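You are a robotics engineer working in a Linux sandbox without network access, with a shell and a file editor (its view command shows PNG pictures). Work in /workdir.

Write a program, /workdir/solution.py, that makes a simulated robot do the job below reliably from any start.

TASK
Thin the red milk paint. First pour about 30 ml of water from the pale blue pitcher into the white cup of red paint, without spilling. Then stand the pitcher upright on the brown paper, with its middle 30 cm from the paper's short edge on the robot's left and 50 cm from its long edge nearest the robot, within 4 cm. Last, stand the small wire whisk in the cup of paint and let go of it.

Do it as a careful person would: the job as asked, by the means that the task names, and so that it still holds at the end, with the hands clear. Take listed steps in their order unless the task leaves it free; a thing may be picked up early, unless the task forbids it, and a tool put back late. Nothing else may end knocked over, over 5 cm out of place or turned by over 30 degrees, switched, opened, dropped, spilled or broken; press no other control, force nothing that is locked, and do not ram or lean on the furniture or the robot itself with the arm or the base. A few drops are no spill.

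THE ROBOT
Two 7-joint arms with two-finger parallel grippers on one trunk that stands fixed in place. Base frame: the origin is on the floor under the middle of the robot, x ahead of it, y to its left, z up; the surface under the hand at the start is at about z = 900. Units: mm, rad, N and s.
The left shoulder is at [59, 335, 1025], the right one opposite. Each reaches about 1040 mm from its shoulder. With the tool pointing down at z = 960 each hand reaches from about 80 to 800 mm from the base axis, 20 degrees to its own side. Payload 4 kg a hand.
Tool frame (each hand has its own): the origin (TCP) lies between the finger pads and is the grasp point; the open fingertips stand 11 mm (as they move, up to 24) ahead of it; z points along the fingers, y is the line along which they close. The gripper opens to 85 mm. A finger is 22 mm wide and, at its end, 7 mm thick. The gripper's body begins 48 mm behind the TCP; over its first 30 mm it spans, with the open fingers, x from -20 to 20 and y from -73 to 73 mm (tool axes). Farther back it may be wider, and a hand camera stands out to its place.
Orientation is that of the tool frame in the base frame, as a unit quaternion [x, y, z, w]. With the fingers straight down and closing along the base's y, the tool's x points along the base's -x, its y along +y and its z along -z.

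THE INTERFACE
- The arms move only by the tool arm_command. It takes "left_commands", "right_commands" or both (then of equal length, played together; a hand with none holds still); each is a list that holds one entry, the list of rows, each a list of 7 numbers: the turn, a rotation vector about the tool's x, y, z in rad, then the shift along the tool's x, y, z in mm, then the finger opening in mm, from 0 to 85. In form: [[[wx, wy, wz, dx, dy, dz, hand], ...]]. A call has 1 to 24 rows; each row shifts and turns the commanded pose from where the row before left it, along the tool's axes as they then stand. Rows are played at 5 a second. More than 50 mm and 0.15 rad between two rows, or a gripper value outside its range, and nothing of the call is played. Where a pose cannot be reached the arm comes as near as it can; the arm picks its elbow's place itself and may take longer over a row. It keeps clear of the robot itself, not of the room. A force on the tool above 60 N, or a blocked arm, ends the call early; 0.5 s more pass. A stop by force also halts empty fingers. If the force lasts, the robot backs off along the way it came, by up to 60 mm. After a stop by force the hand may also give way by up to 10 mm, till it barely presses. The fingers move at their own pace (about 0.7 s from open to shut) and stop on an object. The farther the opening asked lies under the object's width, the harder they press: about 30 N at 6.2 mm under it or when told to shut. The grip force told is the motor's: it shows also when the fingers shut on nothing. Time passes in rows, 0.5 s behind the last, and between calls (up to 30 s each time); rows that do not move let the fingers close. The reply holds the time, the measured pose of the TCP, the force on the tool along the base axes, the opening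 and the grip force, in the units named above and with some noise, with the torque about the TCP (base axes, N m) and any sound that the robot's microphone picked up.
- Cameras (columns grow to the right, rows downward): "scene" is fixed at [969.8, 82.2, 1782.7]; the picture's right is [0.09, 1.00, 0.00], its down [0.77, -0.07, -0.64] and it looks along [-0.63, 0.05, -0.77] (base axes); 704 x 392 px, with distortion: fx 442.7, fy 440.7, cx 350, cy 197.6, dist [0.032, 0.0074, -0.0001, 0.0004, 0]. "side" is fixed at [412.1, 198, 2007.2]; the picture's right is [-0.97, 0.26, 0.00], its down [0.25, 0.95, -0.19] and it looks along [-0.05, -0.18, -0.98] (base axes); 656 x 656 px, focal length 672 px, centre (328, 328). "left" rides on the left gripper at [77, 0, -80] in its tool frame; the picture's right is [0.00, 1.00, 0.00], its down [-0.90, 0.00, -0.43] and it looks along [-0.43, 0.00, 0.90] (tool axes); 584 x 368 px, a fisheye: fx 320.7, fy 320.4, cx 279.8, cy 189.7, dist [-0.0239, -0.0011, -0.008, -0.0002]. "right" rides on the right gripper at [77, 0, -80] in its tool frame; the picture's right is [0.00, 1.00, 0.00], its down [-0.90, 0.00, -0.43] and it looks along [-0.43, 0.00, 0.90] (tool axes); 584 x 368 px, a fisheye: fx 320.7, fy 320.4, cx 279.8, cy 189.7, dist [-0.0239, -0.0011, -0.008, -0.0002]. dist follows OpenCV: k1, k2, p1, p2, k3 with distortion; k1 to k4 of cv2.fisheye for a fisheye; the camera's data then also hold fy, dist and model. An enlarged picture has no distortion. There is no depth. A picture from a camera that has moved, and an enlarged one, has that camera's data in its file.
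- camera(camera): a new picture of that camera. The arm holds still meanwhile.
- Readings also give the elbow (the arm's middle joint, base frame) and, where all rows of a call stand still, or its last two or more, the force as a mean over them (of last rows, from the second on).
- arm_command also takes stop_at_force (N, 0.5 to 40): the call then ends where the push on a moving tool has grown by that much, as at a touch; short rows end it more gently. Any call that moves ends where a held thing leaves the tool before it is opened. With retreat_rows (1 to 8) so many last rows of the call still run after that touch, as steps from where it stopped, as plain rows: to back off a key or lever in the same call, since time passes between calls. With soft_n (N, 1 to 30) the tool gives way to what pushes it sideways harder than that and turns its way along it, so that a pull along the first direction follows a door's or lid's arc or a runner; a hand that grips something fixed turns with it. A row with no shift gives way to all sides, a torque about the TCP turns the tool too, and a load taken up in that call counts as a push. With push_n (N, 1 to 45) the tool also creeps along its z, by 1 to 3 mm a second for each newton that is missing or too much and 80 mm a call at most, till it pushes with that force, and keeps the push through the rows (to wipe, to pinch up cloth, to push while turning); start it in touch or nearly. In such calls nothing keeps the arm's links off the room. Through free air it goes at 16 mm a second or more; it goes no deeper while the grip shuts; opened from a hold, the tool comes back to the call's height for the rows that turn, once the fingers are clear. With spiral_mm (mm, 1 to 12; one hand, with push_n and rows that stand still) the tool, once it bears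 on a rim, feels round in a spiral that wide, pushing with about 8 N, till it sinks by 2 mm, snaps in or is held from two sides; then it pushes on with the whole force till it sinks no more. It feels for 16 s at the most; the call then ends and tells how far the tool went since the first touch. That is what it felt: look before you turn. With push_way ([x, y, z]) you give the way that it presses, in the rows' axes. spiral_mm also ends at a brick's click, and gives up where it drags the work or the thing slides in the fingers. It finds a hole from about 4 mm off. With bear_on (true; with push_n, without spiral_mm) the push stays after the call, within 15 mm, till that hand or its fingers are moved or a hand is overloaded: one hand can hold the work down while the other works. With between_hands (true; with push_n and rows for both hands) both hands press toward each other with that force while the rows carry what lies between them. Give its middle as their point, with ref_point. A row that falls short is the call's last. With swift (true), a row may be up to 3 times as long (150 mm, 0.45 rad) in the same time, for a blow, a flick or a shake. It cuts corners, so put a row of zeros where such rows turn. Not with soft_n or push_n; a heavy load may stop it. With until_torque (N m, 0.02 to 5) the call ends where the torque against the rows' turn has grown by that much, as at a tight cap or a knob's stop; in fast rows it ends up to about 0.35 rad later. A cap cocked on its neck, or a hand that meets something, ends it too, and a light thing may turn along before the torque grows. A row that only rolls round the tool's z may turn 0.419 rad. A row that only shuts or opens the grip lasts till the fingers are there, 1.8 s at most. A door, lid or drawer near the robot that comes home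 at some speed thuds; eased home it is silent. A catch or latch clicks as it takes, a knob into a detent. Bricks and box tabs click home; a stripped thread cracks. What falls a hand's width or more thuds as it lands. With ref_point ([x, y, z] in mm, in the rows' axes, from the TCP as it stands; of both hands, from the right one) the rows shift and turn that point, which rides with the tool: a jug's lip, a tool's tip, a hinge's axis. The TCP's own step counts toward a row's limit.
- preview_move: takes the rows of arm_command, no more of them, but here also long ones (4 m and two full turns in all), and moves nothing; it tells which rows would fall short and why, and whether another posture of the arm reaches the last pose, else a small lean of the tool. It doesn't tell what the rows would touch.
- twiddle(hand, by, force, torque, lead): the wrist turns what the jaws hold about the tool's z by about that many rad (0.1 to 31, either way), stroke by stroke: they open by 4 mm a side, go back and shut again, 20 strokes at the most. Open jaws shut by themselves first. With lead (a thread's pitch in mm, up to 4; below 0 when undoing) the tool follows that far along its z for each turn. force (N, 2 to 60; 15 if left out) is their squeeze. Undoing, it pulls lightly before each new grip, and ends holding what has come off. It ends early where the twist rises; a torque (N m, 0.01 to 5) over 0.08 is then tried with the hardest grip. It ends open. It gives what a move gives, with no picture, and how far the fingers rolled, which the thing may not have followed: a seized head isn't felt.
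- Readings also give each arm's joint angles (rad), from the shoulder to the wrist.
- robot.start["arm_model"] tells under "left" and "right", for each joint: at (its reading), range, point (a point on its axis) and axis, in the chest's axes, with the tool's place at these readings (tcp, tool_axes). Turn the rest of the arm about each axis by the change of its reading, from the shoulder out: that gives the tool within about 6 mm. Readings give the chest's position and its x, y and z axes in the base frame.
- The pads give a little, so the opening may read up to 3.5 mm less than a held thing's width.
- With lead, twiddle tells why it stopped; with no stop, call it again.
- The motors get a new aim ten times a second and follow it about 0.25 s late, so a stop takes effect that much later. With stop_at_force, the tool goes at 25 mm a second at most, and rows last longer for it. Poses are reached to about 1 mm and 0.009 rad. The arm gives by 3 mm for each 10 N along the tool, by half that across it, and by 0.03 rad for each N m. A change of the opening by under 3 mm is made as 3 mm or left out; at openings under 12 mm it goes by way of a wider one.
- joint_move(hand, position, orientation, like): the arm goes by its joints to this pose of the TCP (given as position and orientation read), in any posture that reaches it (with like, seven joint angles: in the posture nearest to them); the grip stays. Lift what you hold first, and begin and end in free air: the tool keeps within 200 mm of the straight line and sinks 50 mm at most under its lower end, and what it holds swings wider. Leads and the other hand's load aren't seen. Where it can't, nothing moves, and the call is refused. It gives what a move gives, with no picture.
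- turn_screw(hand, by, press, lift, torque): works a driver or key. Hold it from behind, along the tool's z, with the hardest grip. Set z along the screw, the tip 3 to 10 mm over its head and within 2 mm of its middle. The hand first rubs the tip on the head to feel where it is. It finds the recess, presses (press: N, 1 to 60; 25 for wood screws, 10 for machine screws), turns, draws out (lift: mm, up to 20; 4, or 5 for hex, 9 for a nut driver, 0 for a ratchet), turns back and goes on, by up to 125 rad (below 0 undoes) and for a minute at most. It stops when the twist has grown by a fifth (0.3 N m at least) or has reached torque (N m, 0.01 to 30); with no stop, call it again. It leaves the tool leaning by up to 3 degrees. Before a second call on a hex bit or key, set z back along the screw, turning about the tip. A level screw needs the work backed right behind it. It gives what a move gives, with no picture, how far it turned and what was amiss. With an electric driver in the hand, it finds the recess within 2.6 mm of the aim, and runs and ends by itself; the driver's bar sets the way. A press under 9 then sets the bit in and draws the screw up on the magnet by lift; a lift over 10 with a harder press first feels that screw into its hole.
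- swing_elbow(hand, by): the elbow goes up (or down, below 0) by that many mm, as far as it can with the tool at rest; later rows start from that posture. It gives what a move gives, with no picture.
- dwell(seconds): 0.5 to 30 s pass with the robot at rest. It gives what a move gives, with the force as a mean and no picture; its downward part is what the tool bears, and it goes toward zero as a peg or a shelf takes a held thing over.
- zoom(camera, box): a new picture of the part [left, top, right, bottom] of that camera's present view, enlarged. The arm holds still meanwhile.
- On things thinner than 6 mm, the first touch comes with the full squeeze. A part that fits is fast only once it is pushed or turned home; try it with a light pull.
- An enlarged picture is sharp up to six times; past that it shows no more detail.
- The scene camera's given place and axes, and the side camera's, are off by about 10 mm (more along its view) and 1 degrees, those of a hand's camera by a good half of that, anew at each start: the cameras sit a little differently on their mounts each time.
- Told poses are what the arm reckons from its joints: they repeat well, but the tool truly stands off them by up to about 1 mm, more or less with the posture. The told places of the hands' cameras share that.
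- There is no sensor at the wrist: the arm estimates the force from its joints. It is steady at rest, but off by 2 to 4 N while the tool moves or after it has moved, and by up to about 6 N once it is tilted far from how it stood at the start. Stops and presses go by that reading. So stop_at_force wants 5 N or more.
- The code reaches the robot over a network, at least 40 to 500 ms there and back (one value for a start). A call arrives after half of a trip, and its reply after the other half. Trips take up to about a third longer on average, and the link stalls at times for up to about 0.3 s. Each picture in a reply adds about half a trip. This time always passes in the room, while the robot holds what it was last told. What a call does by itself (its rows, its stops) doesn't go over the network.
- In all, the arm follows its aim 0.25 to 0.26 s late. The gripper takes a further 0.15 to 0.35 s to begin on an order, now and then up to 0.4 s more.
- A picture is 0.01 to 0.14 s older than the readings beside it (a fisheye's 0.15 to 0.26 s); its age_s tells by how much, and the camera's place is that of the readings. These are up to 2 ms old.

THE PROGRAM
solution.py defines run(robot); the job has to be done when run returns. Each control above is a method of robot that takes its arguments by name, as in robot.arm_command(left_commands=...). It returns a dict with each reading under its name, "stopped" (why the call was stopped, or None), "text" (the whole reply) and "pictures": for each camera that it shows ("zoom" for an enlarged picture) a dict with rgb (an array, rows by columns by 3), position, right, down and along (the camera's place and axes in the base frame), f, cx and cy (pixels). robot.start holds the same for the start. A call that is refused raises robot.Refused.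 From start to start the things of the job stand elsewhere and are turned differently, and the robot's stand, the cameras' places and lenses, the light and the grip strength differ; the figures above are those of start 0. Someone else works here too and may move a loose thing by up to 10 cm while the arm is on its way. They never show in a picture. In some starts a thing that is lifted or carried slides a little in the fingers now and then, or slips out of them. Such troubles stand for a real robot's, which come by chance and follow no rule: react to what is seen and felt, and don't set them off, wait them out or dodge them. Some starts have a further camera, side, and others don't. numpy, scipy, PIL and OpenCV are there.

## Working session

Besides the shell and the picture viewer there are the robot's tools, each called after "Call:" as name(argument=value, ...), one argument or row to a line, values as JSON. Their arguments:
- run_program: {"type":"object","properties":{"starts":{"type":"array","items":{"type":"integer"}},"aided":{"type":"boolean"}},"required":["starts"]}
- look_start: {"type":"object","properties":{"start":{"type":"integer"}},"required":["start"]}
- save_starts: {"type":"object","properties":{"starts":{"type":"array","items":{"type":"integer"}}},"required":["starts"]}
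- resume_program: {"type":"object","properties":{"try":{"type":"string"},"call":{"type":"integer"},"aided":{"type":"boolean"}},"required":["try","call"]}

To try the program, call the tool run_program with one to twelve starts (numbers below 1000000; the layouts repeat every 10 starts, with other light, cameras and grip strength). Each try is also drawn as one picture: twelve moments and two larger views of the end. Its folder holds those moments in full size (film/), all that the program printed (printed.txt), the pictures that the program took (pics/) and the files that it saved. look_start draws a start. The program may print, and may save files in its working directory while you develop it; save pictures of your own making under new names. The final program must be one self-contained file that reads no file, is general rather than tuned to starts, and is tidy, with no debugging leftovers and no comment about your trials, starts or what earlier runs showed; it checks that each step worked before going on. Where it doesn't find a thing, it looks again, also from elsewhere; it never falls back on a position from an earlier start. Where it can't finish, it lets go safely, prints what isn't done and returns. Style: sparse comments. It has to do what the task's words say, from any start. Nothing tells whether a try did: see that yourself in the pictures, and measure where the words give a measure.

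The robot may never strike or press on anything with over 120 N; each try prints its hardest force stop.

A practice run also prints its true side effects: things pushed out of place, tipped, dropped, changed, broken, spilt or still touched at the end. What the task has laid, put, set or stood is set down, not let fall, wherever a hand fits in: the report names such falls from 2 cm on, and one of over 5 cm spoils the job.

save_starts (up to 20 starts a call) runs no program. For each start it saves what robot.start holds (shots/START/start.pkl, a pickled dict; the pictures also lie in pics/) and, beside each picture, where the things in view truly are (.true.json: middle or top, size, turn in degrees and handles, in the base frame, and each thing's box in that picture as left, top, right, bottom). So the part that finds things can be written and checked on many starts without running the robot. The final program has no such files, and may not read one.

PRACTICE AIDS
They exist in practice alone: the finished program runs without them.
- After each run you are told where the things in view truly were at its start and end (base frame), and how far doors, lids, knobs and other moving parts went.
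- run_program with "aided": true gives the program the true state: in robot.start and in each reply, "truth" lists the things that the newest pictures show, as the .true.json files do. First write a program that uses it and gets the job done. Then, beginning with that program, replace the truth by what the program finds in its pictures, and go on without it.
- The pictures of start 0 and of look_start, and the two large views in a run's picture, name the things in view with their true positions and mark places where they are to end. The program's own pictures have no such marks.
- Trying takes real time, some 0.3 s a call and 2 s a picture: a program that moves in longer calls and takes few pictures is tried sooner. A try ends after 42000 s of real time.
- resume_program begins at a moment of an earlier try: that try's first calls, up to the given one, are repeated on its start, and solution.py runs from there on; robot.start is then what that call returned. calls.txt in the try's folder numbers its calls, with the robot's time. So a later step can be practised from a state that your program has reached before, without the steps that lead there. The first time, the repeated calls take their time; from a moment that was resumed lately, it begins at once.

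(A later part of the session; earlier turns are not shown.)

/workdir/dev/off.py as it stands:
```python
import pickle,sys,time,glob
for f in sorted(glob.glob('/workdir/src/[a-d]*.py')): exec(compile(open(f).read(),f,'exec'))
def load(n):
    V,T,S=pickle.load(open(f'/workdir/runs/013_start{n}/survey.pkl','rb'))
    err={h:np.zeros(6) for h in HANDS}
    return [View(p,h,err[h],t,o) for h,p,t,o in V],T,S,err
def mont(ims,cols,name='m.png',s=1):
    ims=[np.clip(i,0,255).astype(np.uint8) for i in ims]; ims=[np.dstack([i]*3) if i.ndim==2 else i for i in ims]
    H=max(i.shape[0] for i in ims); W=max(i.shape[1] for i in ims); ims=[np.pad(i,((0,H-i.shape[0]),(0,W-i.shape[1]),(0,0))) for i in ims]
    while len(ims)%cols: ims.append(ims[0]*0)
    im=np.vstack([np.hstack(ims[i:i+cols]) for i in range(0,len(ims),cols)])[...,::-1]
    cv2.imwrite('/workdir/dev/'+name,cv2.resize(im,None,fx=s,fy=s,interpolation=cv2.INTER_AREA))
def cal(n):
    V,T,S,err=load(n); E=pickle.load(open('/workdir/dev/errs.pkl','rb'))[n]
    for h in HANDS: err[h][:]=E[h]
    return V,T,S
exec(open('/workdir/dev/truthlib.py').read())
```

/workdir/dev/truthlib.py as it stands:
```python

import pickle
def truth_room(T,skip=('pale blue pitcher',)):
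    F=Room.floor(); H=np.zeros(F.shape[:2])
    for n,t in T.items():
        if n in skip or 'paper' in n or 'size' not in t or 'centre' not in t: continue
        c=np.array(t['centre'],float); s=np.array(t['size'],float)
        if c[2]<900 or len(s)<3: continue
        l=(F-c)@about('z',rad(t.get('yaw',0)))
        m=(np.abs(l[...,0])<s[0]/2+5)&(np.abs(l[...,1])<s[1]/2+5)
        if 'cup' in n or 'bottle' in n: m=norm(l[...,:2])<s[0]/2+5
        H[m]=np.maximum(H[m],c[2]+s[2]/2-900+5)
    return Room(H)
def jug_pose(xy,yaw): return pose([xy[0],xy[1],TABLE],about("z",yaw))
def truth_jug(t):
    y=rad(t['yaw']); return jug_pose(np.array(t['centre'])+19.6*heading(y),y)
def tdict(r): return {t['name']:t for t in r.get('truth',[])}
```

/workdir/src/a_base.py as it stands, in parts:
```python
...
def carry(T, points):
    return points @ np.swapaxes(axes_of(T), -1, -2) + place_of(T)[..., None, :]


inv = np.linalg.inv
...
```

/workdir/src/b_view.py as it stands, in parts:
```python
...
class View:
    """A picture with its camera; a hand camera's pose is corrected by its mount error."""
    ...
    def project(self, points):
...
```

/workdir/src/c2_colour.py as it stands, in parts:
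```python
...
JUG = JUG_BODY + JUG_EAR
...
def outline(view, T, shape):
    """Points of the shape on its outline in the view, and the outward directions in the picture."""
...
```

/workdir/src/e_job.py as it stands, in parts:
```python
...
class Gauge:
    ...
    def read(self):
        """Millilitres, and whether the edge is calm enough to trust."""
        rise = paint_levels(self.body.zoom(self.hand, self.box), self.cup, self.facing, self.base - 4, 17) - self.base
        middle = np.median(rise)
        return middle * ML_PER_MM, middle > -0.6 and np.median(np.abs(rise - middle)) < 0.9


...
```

Call:
run_program(
  starts=[0,2,8],
  aided=true,
)

```text
start 0: the program ran to its end; ended at 317 s after 146 calls; force stops 0; side effects: spilled 6 ml, which were soaked up; picture: runs/028_start0/film.png
truly, at the start (base frame, mm): pale blue pitcher middle [627.0, 249.0, 978.0], turned 99.0 degrees; paint cup middle [358.0, -216.0, 938.0], turned -148.0 degrees; papered table top top [540.0, -350.0, 900.0], turned -90.0 degrees; mini whisk middle [316.0, -49.0, 912.0], turned -6.0 degrees; white mixing cup middle [280.0, 545.0, 938.0], turned -90.0 degrees; bottle cap middle [326.0, 273.0, 1030.0], turned -28.0 degrees; kitchen scale tare button middle [238.0, 679.0, 919.0], slid to -0.0 (shut 0.0, open 2.0); two-inch paint brush middle [405.0, 7.0, 907.0], turned 4.0 degrees; powder spoon middle [475.0, 650.0, 909.0], turned -87.0 degrees; kitchen scale middle [320.0, 740.0, 909.0], turned -86.0 degrees; yellow mixing cup middle [580.0, 550.0, 938.0], turned -90.0 degrees; bonding agent bottle middle [326.0, 273.0, 967.0], turned -28.0 degrees; kraft paper sheet middle [534.0, -366.0, 900.0], its own corners [[172.0, 361.0, 900.0], [165.0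, -1089.0, 900.0], [887.0, -1094.0, 900.0], [888.0, 385.0, 900.0]], 100% lying open; powder tub middle [590.0, 760.0, 943.0], turned -55.0 degrees; mixer switch middle [424.0, 872.0, 933.0], slid to 0.0 (shut 0.0, open 12.0); half-painted board middle [504.0, -474.0, 910.0], turned -21.0 degrees
truly, at the end (base frame, mm): pale blue pitcher middle [661.0, 59.0, 978.0], turned 72.0 degrees; paint cup middle [357.0, -227.0, 938.0], turned -148.0 degrees; papered table top top [540.0, -350.0, 900.0], turned -90.0 degrees; mini whisk middle [338.0, -213.0, 960.0], turned -28.0 degrees; bottle cap middle [326.0, 273.0, 1030.0], turned -28.0 degrees; bonding agent bottle middle [326.0, 273.0, 967.0], turned -28.0 degrees; white mixing cup middle [280.0, 545.0, 938.0], turned -90.0 degrees; half-painted board middle [504.0, -474.0, 910.0], turned -21.0 degrees; used measuring scoop middle [356.0, 181.0, 918.0], turned -90.0 degrees; kraft paper sheet middle [534.0, -366.0, 900.0], its own corners [[172.0, 361.0, 900.0], [165.0, -1089.0, 900.0], [887.0, -1094.0, 900.0], [888.0, 385.0, 900.0]], 100% lying open; kitchen scale tare button middle [238.0, 679.0, 919.0], slid to -0.0 (shut 0.0, open 2.0); powder spoon middle [475.0, 650.0, 909.0], turned -87.0 degrees; yellow mixing cup middle [580.0, 550.0, 938.0], turned -90.0 degrees
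truly, parts that move: kitchen scale tare button slides from 0 (shut) to 2 (open) mm: -0 at the start, -0 to -0 on the way, -0 at the end; mixer switch slides from 0 (shut) to 12 (open) mm: 0 at the start, 0 to 0 on the way, 0 at the end

start 2: the program ran to its end; ended at 207 s after 110 calls; force stops 0; side effects: none; picture: runs/028_start2/film.png
truly, at the start (base frame, mm): pale blue pitcher middle [535.0, 141.0, 978.0], turned -105.0 degrees; paint cup middle [521.0, -184.0, 938.0], turned 108.0 degrees; papered table top top [540.0, -400.0, 900.0], turned -90.0 degrees; mini whisk middle [316.0, -99.0, 912.0], turned -6.0 degrees; bottle cap middle [326.0, 223.0, 1030.0], turned -28.0 degrees; bonding agent bottle middle [326.0, 223.0, 967.0], turned -28.0 degrees; used measuring scoop middle [356.0, 131.0, 918.0], turned -90.0 degrees; two-inch paint brush middle [405.0, -43.0, 907.0], turned 4.0 degrees
truly, at the end (base frame, mm): pale blue pitcher middle [664.0, 24.0, 978.0], turned -133.0 degrees; paint cup middle [522.0, -186.0, 938.0], turned 106.0 degrees; papered table top top [540.0, -400.0, 900.0], turned -90.0 degrees; mini whisk middle [541.0, -172.0, 960.0], turned -135.0 degrees; bottle cap middle [326.0, 223.0, 1030.0], turned -28.0 degrees; white mixing cup middle [280.0, 495.0, 938.0], turned -90.0 degrees; bonding agent bottle middle [326.0, 223.0, 967.0], turned -28.0 degrees; powder spoon middle [475.0, 600.0, 909.0], turned -87.0 degrees; half-painted board middle [504.0, -525.0, 910.0], turned -21.0 degrees; kraft paper sheet middle [534.0, -416.0, 900.0], its own corners [[172.0, 311.0, 900.0], [165.0, -1139.0, 900.0], [887.0, -1144.0, 900.0], [888.0, 335.0, 900.0]], 100% lying open; yellow mixing cup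 middle [580.0, 500.0, 938.0], turned -90.0 degrees; kitchen scale middle [320.0, 690.0, 909.0], turned -86.0 degrees; used measuring scoop middle [356.0, 131.0, 918.0], turned -90.0 degrees
truly, parts that move: kitchen scale tare button slides from 0 (shut) to 2 (open) mm: -0 at the start, -0 to -0 on the way, -0 at the end

start 8: the program ran to its end; ended at 351 s after 173 calls; force stops 0; side effects: none; picture: runs/028_start8/film.png
truly, at the start (base frame, mm): pale blue pitcher middle [647.0, 269.0, 978.0], turned -70.0 degrees; paint cup middle [291.0, -153.0, 938.0], turned 99.0 degrees; papered table top top [540.0, -300.0, 900.0], turned -90.0 degrees; mini whisk middle [316.0, 1.0, 912.0], turned -6.0 degrees; white mixing cup middle [280.0, 595.0, 938.0], turned -90.0 degrees; bottle cap middle [326.0, 323.0, 1030.0], turned -28.0 degrees; kitchen scale tare button middle [238.0, 729.0, 919.0], slid to -0.0 (shut 0.0, open 2.0); two-inch paint brush middle [405.0, 57.0, 907.0], turned 4.0 degrees; powder spoon middle [475.0, 700.0, 909.0], turned -87.0 degrees; bonding agent bottle middle [326.0, 323.0, 967.0], turned -28.0 degrees; kitchen scale middle [320.0, 790.0, 909.0], turned -86.0 degrees; yellow mixing cup middle [580.0, 600.0, 938.0], turned -90.0 degrees; kraft paper sheet middle [534.0, -316.0, 900.0], its own corners [[172.0, 411.0, 900.0], [165.0, -1039.0, 900.0], [887.0, -1044.0, 900.0], [888.0, 435.0, 900.0]], 100% lying open
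truly, at the end (base frame, mm): pale blue pitcher middle [658.0, 114.0, 978.0], turned 52.0 degrees; paint cup middle [290.0, -153.0, 938.0], turned 100.0 degrees; papered table top top [540.0, -300.0, 900.0], turned -90.0 degrees; mini whisk middle [267.0, -146.0, 960.0], turned -16.0 degrees; bottle cap middle [326.0, 323.0, 1030.0], turned -28.0 degrees; bonding agent bottle middle [326.0, 323.0, 967.0], turned -28.0 degrees; white mixing cup middle [280.0, 595.0, 938.0], turned -90.0 degrees; used measuring scoop middle [356.0, 231.0, 918.0], turned -90.0 degrees; half-painted board middle [504.0, -425.0, 910.0], turned -21.0 degrees; kraft paper sheet middle [534.0, -316.0, 900.0], its own corners [[172.0, 410.0, 900.0], [165.0, -1039.0, 900.0], [887.0, -1044.0, 900.0], [888.0, 435.0, 900.0]], 100% lying open; wax lump middle [339.0, -697.0, 906.0], turned -90.0 degrees
truly, parts that move: kitchen scale tare button slides from 0 (shut) to 2 (open) mm: -0 at the start, -0 to -0 on the way, -0 at the end
```

```bash
cd /workdir; cat > dev/show.sh <<'E'
#!/bin/sh
cd /workdir; for D in runs/$1*; do echo == $D; cat $D/out.txt $D/printed.txt 2>/dev/null | grep -E "${2:-.}" | sed "s/  */ /g; s/\[ /[/g; s/ \]/]/g; s/'//g" | cut -c1-${3:-170}; done
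E
dev/show.sh 028
```

```text
== runs/028_start0
 49.2 survey 9 pitcher err [-1.3 -1.1 0.] yaw 0.2 tilt 0.0/0 cup err [-0.2 1.1] tilt 0 whisk err [-0. 1.4] tilt 4 [662. 67. 900.]
 49.2 holds 99 [-90] [0.28]
 72.7 travel right {index: 54.0, bearing: -90, ease: 1.0, cost: 0.9}
 74.2 confirm cup err [1.5 2.8] tilt 0 
 76.8 confirm cup err [1. 2.5] tilt 0 
 89.2 press -90 8 [2.3 -1.6 19.3] 1.6
 95.2 travel left {index: 9.0, yaw: 3, ease: 0.79, cost: 0.44}
 99.0 confirm pitcher err [-0.5 0.1 0.] yaw 1.5 tilt 0.0/0 share 0.80
101.0 confirm pitcher err [-0.4 0.2 0.] yaw 0.9 tilt 0.0/0 share 0.79
111.1 grip 1 err [-0.4 0.7 -0.6] yaw 1.1 tilt 9.4/9 share 0.93 turn [8.2 -3.5 -6.7] open 60.0 z 11
114.1 grip 1 err [-1.1 0.2 0.2] yaw 0.1 tilt 0.5/1 share 0.92 turn [8.3 -3.4 -6.5] open 60.0 z 19
116.0 way pitcher {yaw: 4, swing: -1.68, ease: 0.37, cost: 0.16} open 60.0
120.8 grip 1 err [0.1 0.3 1.5] yaw 0.1 tilt 0.6/1 share 0.92 turn [8.3 -3.2 -7.1] open 60.0 z 65
125.5 grip 1 err [0.7 0.8 1.3] yaw 1.9 tilt 30.6/30 share 0.73 turn [12.8 -5. -10.1] open 58.9 z 85
129.7 grip 1 err [0.3 -0.3 -0.3] yaw 0.4 tilt 37.9/37 share 0.89 turn [13.4 -4.9 -9.3] open 58.9 z 75
129.7 carried dq [0.06 0.05 0.01 -0.15 0.05 0.14 -0.01]
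129.7 grip 2 err [0.8 0.3 3.4] yaw 0.1 tilt 36.8/37 share 0.82 turn [12.9 -3.8 -9.4] open 58.9 z 78
133.2 base [39.1 41.6 41.5 41.5 41.4 41.6 41.8 42.1 42.5 42.9 43.5]
136.2 gauge tilt 44.9 ml 0.0 True Fz 19 58.9 [358.0, -215.0, 938.0] 0 real 259
136.2 grip 2 err [1. 0.5 2.] yaw -0.7 tilt 44.5/46 share 0.78 turn [13.3 -3.4 -9.3] open 58.9 z 79
140.2 way pitcher {swing: 1.68, ease: 0.99, cost: 0.23} open 58.9
144.6 grip 1 err [0.3 1.2 0.6] yaw 1.2 tilt 21.9/21 share 0.85 turn [16. -4.2 -11.1] open 58.3 z 90
148.1 STOP arm_command stopped in row 7 (left hand): the held thing left the tool; the commanded pose is now the measured o
160.4 searching pitcher share 0.85
171.2 search pitcher err [0.3 -0.3 0.] yaw 0.4 tilt 0.0/0
Trying again: the pitcher is not in the hand.
177.7 travel left {index: 7.0, ease: 1.0, cost: 0.19}
181.3 confirm pitcher err [-0.6 0.6 0.] yaw 0.0 tilt 0.0/0 share 0.86
183.3 confirm pitcher err [-0.5 0.5 0.] yaw 0.2 tilt 0.0/0 share 0.83
192.8 grip 1 err [-0.4 0.4 2.] yaw 1.9 tilt 1.8/1 share 0.77 turn [0.7 -1.5 -1.9] open 59.7 z 22
194.8 way pitcher {swing: 0.63, ease: 1.0, cost: 0.09} open 59.7
198.7 grip 1 err [-1.4 1. 0.3] yaw -0.2 tilt 2.8/1 share 0.81 turn [1.7 0.7 -0.2] open 59.7 z 17
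202.2 grip 1 err [-1.2 1.3 0.1] yaw -0.3 tilt 0.9/2 share 0.84 turn [2.5 1.2 -0.1] open 59.7 z 18
206.2 grip 1 err [-1.7 1.3 1.2] yaw -0.6 tilt 0.5/3 share 0.83 turn [3. 2. -0.1] open 59.7 z 19
206.2 carried dq [-0.03 0.04 -0.03 -0.08 -0.02 0.07 -0.04]
210.4 STOP arm_command stopped in row 7 (left hand): the force on the tool changed by as much as was asked; the commanded p
214.7 set down dz 1.7
217.4 confirm pitcher err [-0.5 0.5 0.] yaw -0.6 tilt 0.0/0 share 0.86
225.5 travel left {index: 0.0, handle: 150, roll: -50, ease: 0.32, cost: 0.19}
233.7 searching whisk share 0.54
248.0 search whisk err [1.2 -0.9] tilt 4
Trying again: the whisk was not where it had been seen.
254.2 travel left {index: 2.0, handle: 150, roll: -50, ease: 0.35, cost: 0.18}
257.8 confirm whisk err [1.4 0.9] tilt 4 share 0.90
259.9 confirm whisk err [-5. 0.6] tilt 4 share 0.93
269.4 way whisk {handle: 150, roll: -50, ease: 0.35, cost: 0.11} open 9.9
281.6 press -90 8 [-0.1 -1.5 22.4] 1.6
292.5 whisk share 0.42 {name: mini whisk, centre: [337.0, -207.0, 960.0], size: [173.0, 33.0, 32.0], yaw: -31.0, tilt: 38, foot_top_z: [893.0, 1026.0]} {name: paint cup, 
Done, with about 30 ml poured.
316.9 end real 17.9 min
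== runs/028_start2
 47.7 survey 9 pitcher err [0.8 -0.1 0.] yaw -0.1 tilt 0.0/0 cup err [-0.5 1.4] tilt 0 whisk err [-1. 1.8] tilt 4 [661. 19. 900.]
 47.7 holds -105 [-120] [0.46]
 68.2 travel right {index: 48.0, bearing: -120, ease: 0.85, cost: 0.59}
 69.3 confirm cup err [-0.7 2.8] tilt 0 
 71.0 confirm cup err [1.9 3.9] tilt 0 
 80.3 press -120 8 [2.5 -0.5 20.9] 3.7
 94.7 travel left {index: 6.0, yaw: -165, ease: 1.0, cost: 0.35}
 97.8 confirm pitcher err [-0.3 0.8 0.] yaw 0.5 tilt 0.0/0 share 0.89
 99.0 confirm pitcher err [-0.9 0.6 0.] yaw 0.6 tilt 0.0/0 share 0.84
106.7 grip 1 err [-0.9 1. 0.9] yaw 0.8 tilt 1.1/1 share 0.81 turn [0.1 -0.6 -1.2] open 59.2 z 21
107.7 way pitcher {yaw: -165, swing: -1.05, ease: 1.0, cost: 0.09} open 59.2
111.1 grip 1 err [-0.5 0.8 -1.] yaw 1.8 tilt 3.1/1 share 0.83 turn [-1.8 -2.7 -2.2] open 59.2 z 16
114.6 grip 1 err [-1.6 1.3 0.4] yaw 2.5 tilt 28.2/26 share 0.00 turn [-1.8 -2.7 -2.2] open 59.2 z 58
118.1 grip 1 err [-1.3 1. 0.6] yaw 2.5 tilt 38.2/36 share 0.00 turn [-1.8 -2.7 -2.2] open 59.2 z 77
118.1 carried dq [0.03 0.03 0.01 -0.11 -0.05 -0.06 0.1]
118.1 grip 2 err [-1.3 1. 0.6] yaw 2.5 tilt 38.2/36 share 0.15 turn [-1.8 -2.7 -2.2] open 59.2 z 77
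119.5 base [38.9 38.7 38.5 38.4 40.5 40.5 40.7 40.9 41.2 41.6 42.1]
121.2 gauge tilt 44.8 ml 0.7 True Fz 18 59.2 [521.0, -184.0, 938.0] 0 real 160
121.2 grip 2 err [-1.2 0.7 0.4] yaw 2.4 tilt 44.8/42 share 0.20 turn [-1.8 -2.7 -2.2] open 59.2 z 80
123.5 way pitcher {swing: 0.63, ease: 0.76, cost: 0.2} open 59.2
127.5 grip 1 err [-1.6 1.5 -1.8] yaw 1.4 tilt 21.3/18 share 0.84 turn [-2.5 -3.1 -2.] open 59.2 z 90
130.2 grip 1 err [-1.5 1.7 -2.] yaw 2.0 tilt 1.4/3 share 0.85 turn [-1. -2.4 -2.1] open 59.2 z 48
132.4 grip 1 err [-0.6 1.7 -2.4] yaw 2.2 tilt 1.2/2 share 0.84 turn [-2.1 -3. -2.4] open 59.2 z 32
132.4 carried dq [-0.01 -0.01 -0.02 0.03 0.02 0.01 -0.01]
136.8 STOP arm_command stopped in row 10 (left hand): the force on the tool changed by as much as was asked; the commanded 
139.7 set down dz 0.3
142.2 confirm pitcher err [-1.7 0.9 0.] yaw 0.3 tilt 0.0/0 share 0.73
150.2 travel left {index: 2.0, handle: 30, roll: 25, ease: 0.35, cost: 0.11}
153.2 confirm whisk err [-0.7 0.8] tilt 4 share 0.90
154.4 confirm whisk err [-4.5 1.4] tilt 4 share 0.96
162.0 way whisk {handle: 45, roll: 50, ease: 0.36, cost: 0.11} open 10.0
174.9 press -120 8 [0.3 -0.5 21.9] 3.7
185.0 whisk share 0.55 {name: mini whisk, centre: [541.0, -172.0, 960.0], size: [173.0, 33.0, 32.0], yaw: -135.0, tilt: 38, foot_top_z: [893.0, 1026.0]} {name: paint cup,
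Done, with about 30 ml poured.
206.7 end real 7.7 min
== runs/028_start8
 45.1 survey 9 pitcher err [-1.3 1.4 0.] yaw 0.2 tilt 0.0/0 cup err [-0.3 -0.9] tilt 0 whisk err [-0.7 -0.2] tilt 4 [660. 120. 900.]
 45.1 holds -70 [-70] [-2.33]
 45.1 holds -70 [-70] [-0.09]
 45.1 holds -94 [-40] [-0.28]
 45.1 holds -154 [-70] [0.14]
 45.1 holds 170 [-70] [0.17]
 45.1 holds 146 [-70] [0.18]
 45.1 holds -22 [-40] [-0.63]
 45.1 holds 86 [-70] [0.25]
 78.3 travel left {index: 2.0, ease: 1.0, cost: 0.17}
 81.8 confirm pitcher err [-0.2 -0.8 0.] yaw 0.5 tilt 0.0/0 share 0.91
 83.3 confirm pitcher err [-0.1 -0.7 0.] yaw 0.6 tilt 0.0/0 share 0.88
 91.9 grip 1 err [-0.1 -1.1 2.7] yaw 0.2 tilt 1.2/1 share 0.84 turn [-1.2 -0.1 1.2] open 59.3 z 23
 93.4 way pitcher {swing: -2.51, ease: 1.0, cost: 0.06} open 59.3
 98.0 grip 1 err [1. -1.7 2.6] yaw -0.4 tilt 0.3/0 share 0.84 turn [-1.4 -0.3 1.2] open 59.3 z 19
102.4 grip 1 err [1.3 -2.1 1.4] yaw -0.5 tilt 0.3/0 share 0.84 turn [-1.4 -0.5 1.2] open 59.3 z 17
105.7 grip 1 err [1.7 -1.9 1.1] yaw 0.3 tilt 0.3/1 share 0.83 turn [-1.1 -0.9 1.2] open 59.3 z 17
105.7 carried dq [0.01 0. 0.01 -0.01 -0. 0.02 0.]
109.5 STOP arm_command stopped in row 6 (left hand): the force on the tool changed by as much as was asked; the commanded p
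112.3 set down dz 1.6
114.9 confirm pitcher err [0.6 -1.1 0.] yaw 0.2 tilt 0.0/0 share 0.93
117.1 holds 146 [-70] [0.18]
134.4 travel right {index: 58.0, bearing: -70, ease: 0.97, cost: 0.96}
135.9 confirm cup err [0.2 -0.2] tilt 0 
138.1 confirm cup err [0.3 -0.5] tilt 0 
148.9 press -70 8 [-1.8 0. 20.9] 0.7
162.8 travel left {index: 9.0, yaw: 14, ease: 1.0, cost: 0.6}
165.3 confirm pitcher err [-0.3 1. 0.] yaw 0.8 tilt 0.0/0 share 0.85
167.0 confirm pitcher err [-0.7 1.7 0.] yaw -0.2 tilt 0.0/0 share 0.82
175.8 grip 1 err [-11. 4.1 -3.3] yaw -25.4 tilt 22.8/14 share 0.68 turn [2.5 23.4 14.1] open 59.3 z 23
179.4 grip 1 err [-16.5 6.2 -2.8] yaw -24.8 tilt 18.4/26 share 0.56 turn [11.6 37.9 11.5] open 59.3 z 26
182.7 grip 1 err [-18.3 6.1 -9.2] yaw -18.8 tilt 5.8/32 share 0.61 turn [19.4 39.4 -0.5] open 58.5 z 14
187.9 grip 1 err [-18.7 6.2 -10.8] yaw -15.0 tilt 4.5/39 share 0.74 turn [22.4 35.1 -7.7] open 58.1 z 12
190.1 grip 1 err [-19.4 6.3 -14.7] yaw -14.6 tilt 0.3/35 share 0.71 turn [22.2 35.4 -7.7] open 58.1 z 15
191.4 grip 1 err [-16.2 5.8 -9.] yaw -14.5 tilt 3.4/35 share 0.69 turn [21. 32.1 -7.5] open 58.1 z 23
191.4 carried dq [-0.88 -0.2 -0.7 0.75 -0.17 -0.91 -2.92]
194.4 STOP arm_command stopped in row 2 (left hand): the force on the tool changed by as much as was asked; the commanded p
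197.7 set down dz 10.9
204.3 searching pitcher share 0.62
214.0 search pitcher err [0.2 -1. 0.] yaw 0.4 tilt 0.0/0
Trying again: the pitcher was not where it had been seen.
214.0 holds 159 [-70] [0.28]
231.6 travel left {index: 7.0, yaw: 15, ease: 0.56, cost: 0.43}
235.2 confirm pitcher err [0.2 0.8 0.] yaw 0.1 tilt 0.0/0 share 0.90
236.8 confirm pitcher err [0. 0.7 0.] yaw -0.2 tilt 0.0/0 share 0.87
245.6 grip 1 err [0.7 1.7 2.5] yaw 0.5 tilt 0.9/0 share 0.83 turn [1.1 0.2 -0.6] open 59.7 z 24
247.2 way pitcher {yaw: 15, swing: -2.51, ease: 0.45, cost: 0.24} open 59.7
252.0 grip 1 err [-0.1 2.6 3.] yaw 0.6 tilt 3.1/1 share 0.82 turn [2.9 3.1 -0.4] open 59.7 z 65
256.9 grip 1 err [2. 2.1 1.5] yaw -0.4 tilt 28.3/32 share 0.00 turn [2.9 3.1 -0.4] open 59.7 z 104
260.9 grip 1 err [0.2 1.7 1.6] yaw -0.4 tilt 40.2/41 share 0.82 turn [1.5 1. 0.3] open 59.7 z 77
260.9 carried dq [-0.01 0.05 -0.02 -0.03 -0.01 0.03 -0.]
265.2 press -70 8 [0. -0.6 18.3] 0.7
265.2 grip 2 err [-1.5 1.6 -0.1] yaw -1.1 tilt 40.8/41 share 0.83 turn [1.3 0.3 1.2] open 59.7 z 76
267.7 base [42.9 42.7 42.5 42.4 42.3 42.2 42.3 42.3 42.3 40.4 40.5]
270.1 gauge tilt 45.0 ml 0.0 True Fz 18 59.7 [291.0, -152.0, 938.0] 1 real 581
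270.1 grip 2 err [0.6 2.1 0.6] yaw -0.6 tilt 45.6/45 share 0.71 turn [1.3 -0.3 0.4] open 59.7 z 81
273.1 way pitcher {swing: 0.63, ease: 1.0, cost: 0.21} open 59.7
277.1 grip 1 err [-0.3 1.5 -0.1] yaw -0.3 tilt 21.6/21 share 0.00 turn [1.3 -0.3 0.4] open 59.7 z 93
281.2 grip 1 err [-0. 2.2 3.] yaw 0.8 tilt 1.0/1 share 0.81 turn [1.1 0.5 -0.6] open 59.7 z 67
284.9 grip 1 err [-0.7 2.1 3.5] yaw 0.5 tilt 0.5/1 share 0.81 turn [1.4 0.5 -0.5] open 59.7 z 19
284.9 carried dq [-0.02 0.01 -0.02 -0. 0. 0. 0.02]
288.7 STOP arm_command stopped in row 7 (left hand): the force on the tool changed by as much as was asked; the commanded p
291.6 set down dz 3.1
294.1 confirm pitcher err [-0.4 2.1 0.] yaw -0.5 tilt 0.0/0 share 0.91
303.8 travel left {index: 2.0, handle: 165, roll: -25, ease: 0.36, cost: 0.12}
307.0 confirm whisk err [1. 1.] tilt 4 share 0.91
308.8 confirm whisk err [0.8 1.1] tilt 4 share 0.90
317.1 way whisk {handle: 165, roll: -25, ease: 0.36, cost: 0.03} open 10.1
325.4 press -70 8 [-2.1 0.6 17.8] 0.7
335.3 whisk share 0.70 {name: mini whisk, centre: [267.0, -146.0, 960.0], size: [173.0, 33.0, 32.0], yaw: -16.0, tilt: 40, foot_top_z: [892.0, 1028.0]} {name: paint cup, 
Done, with about 30 ml poured.
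350.7 end real 14.8 min
```

View /workdir/runs/028_start0/film.png

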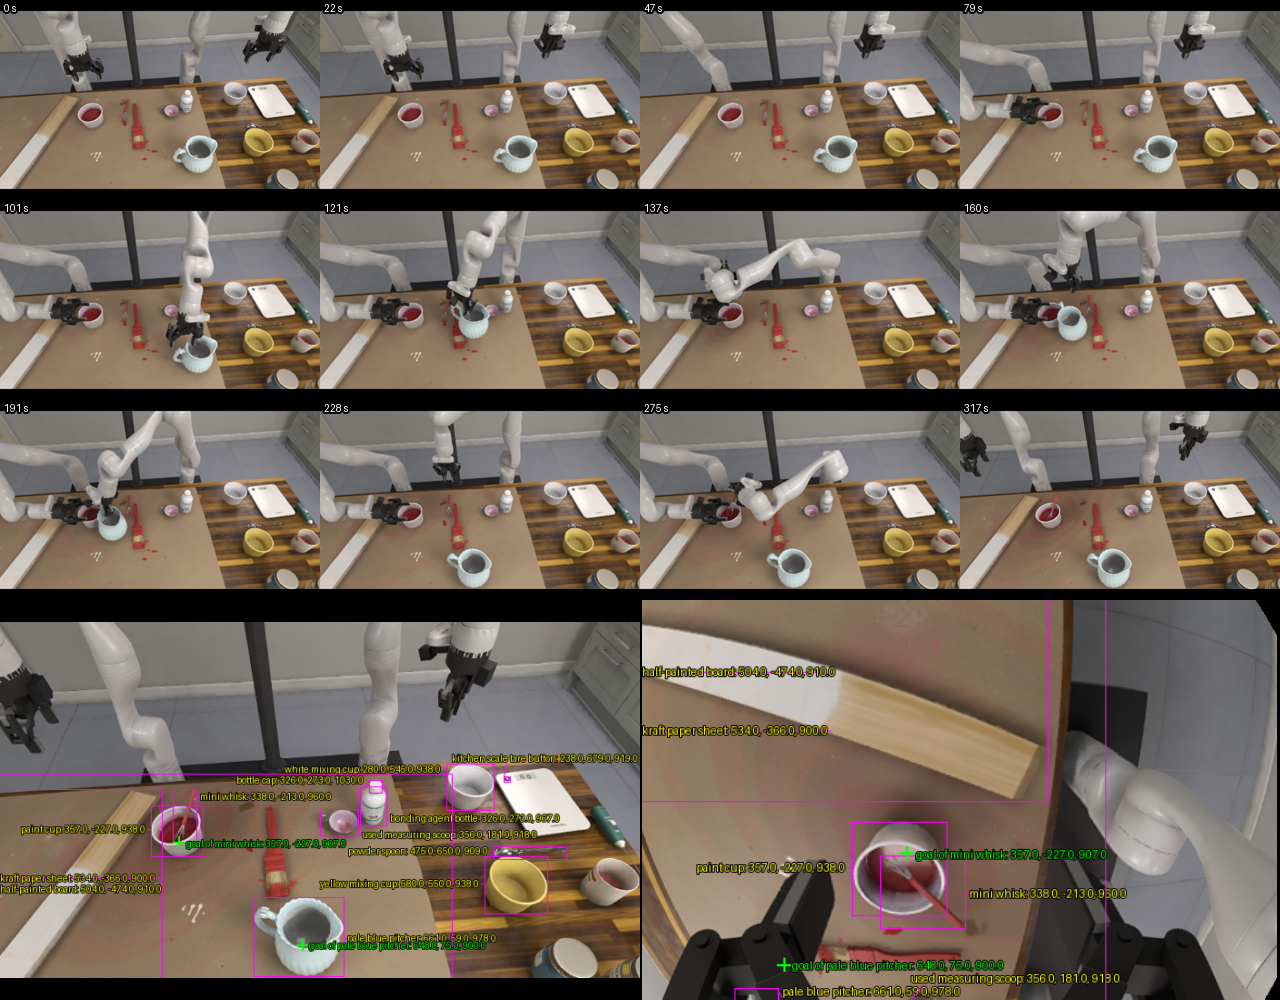

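```bash
cd /workdir; cat >> dev/off.py <<'E'
def rec(run):
    L=pickle.load(open(glob.glob('/workdir/runs/'+run)[0]+'/log.pkl','rb'))
    for e in L:
        e['v']=View({**e['pic'],'rgb':cv2.imdecode(e['pic']['rgb'],1)},e['camera'],e['err'],e['tools'][e['camera']],e['opening'][e['camera']])
    return L
def label(im,t):
    im=np.ascontiguousarray(np.clip(im,0,255).astype(np.uint8)); cv2.putText(im,t,(4,22),0,.7,(255,255,0),2); return im
def draw(im,v,T,shape,col=(255,0,0)):
    pts,_=outline(v,T,shape)
    for p in v.project(carry(T,pts)).clip(-9,2000): cv2.circle(im,tuple(p.astype(int)),1,col,-1)
    return im
E
cat > dev/lm.py <<'E'
exec(open('/workdir/dev/off.py').read())
ims=[]
for run in sys.argv[1].split(','):
  for i,e in enumerate(rec(run)):
    tag,t,cam=e['tag'],e['time'],e['camera']
    if eval(sys.argv[4]):
        v=e['v']; im=label(v.rgb,'%d %s %.0f'%(i,tag,t))
        if e['held']=='pitcher' and len(sys.argv)>5: draw(im,v,e['tools']['left']@inv(e['grip']),JUG)
        s=min(584/im.shape[1],368/im.shape[0]); ims.append(cv2.resize(im,None,fx=s,fy=s,interpolation=cv2.INTER_AREA))
mont(ims,int(sys.argv[2]),s=float(sys.argv[3])); print(len(ims))
E
python -W ignore dev/lm.py 028_start0 6 .55 "i>8" 1
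```

```text
34
```

View /workdir/dev/m.png

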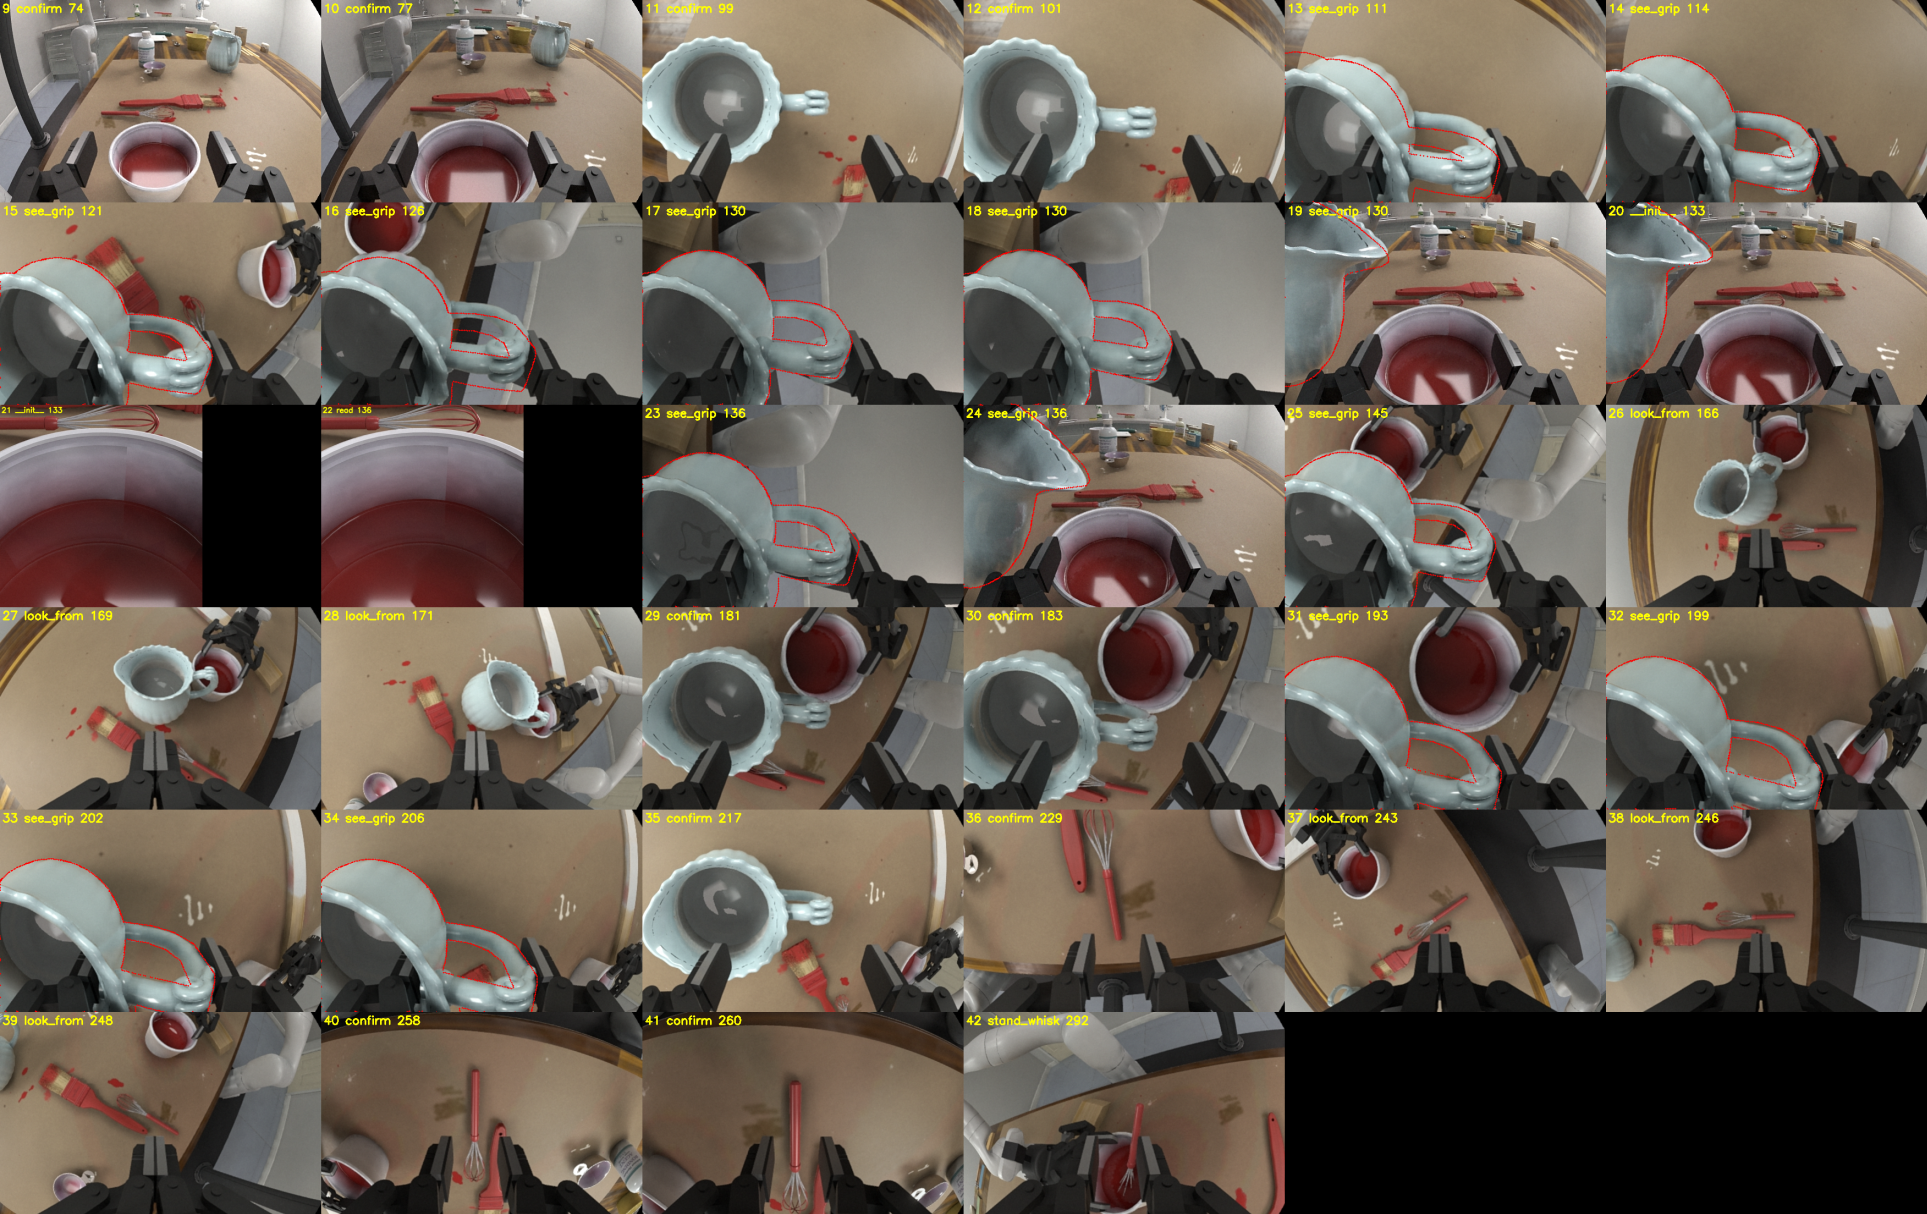

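```bash
cd /workdir; python -W ignore dev/lm.py 028_start2,028_start8 6 .55 "tag in('see_grip','stand_whisk','read')" 1
```

```text
36
```

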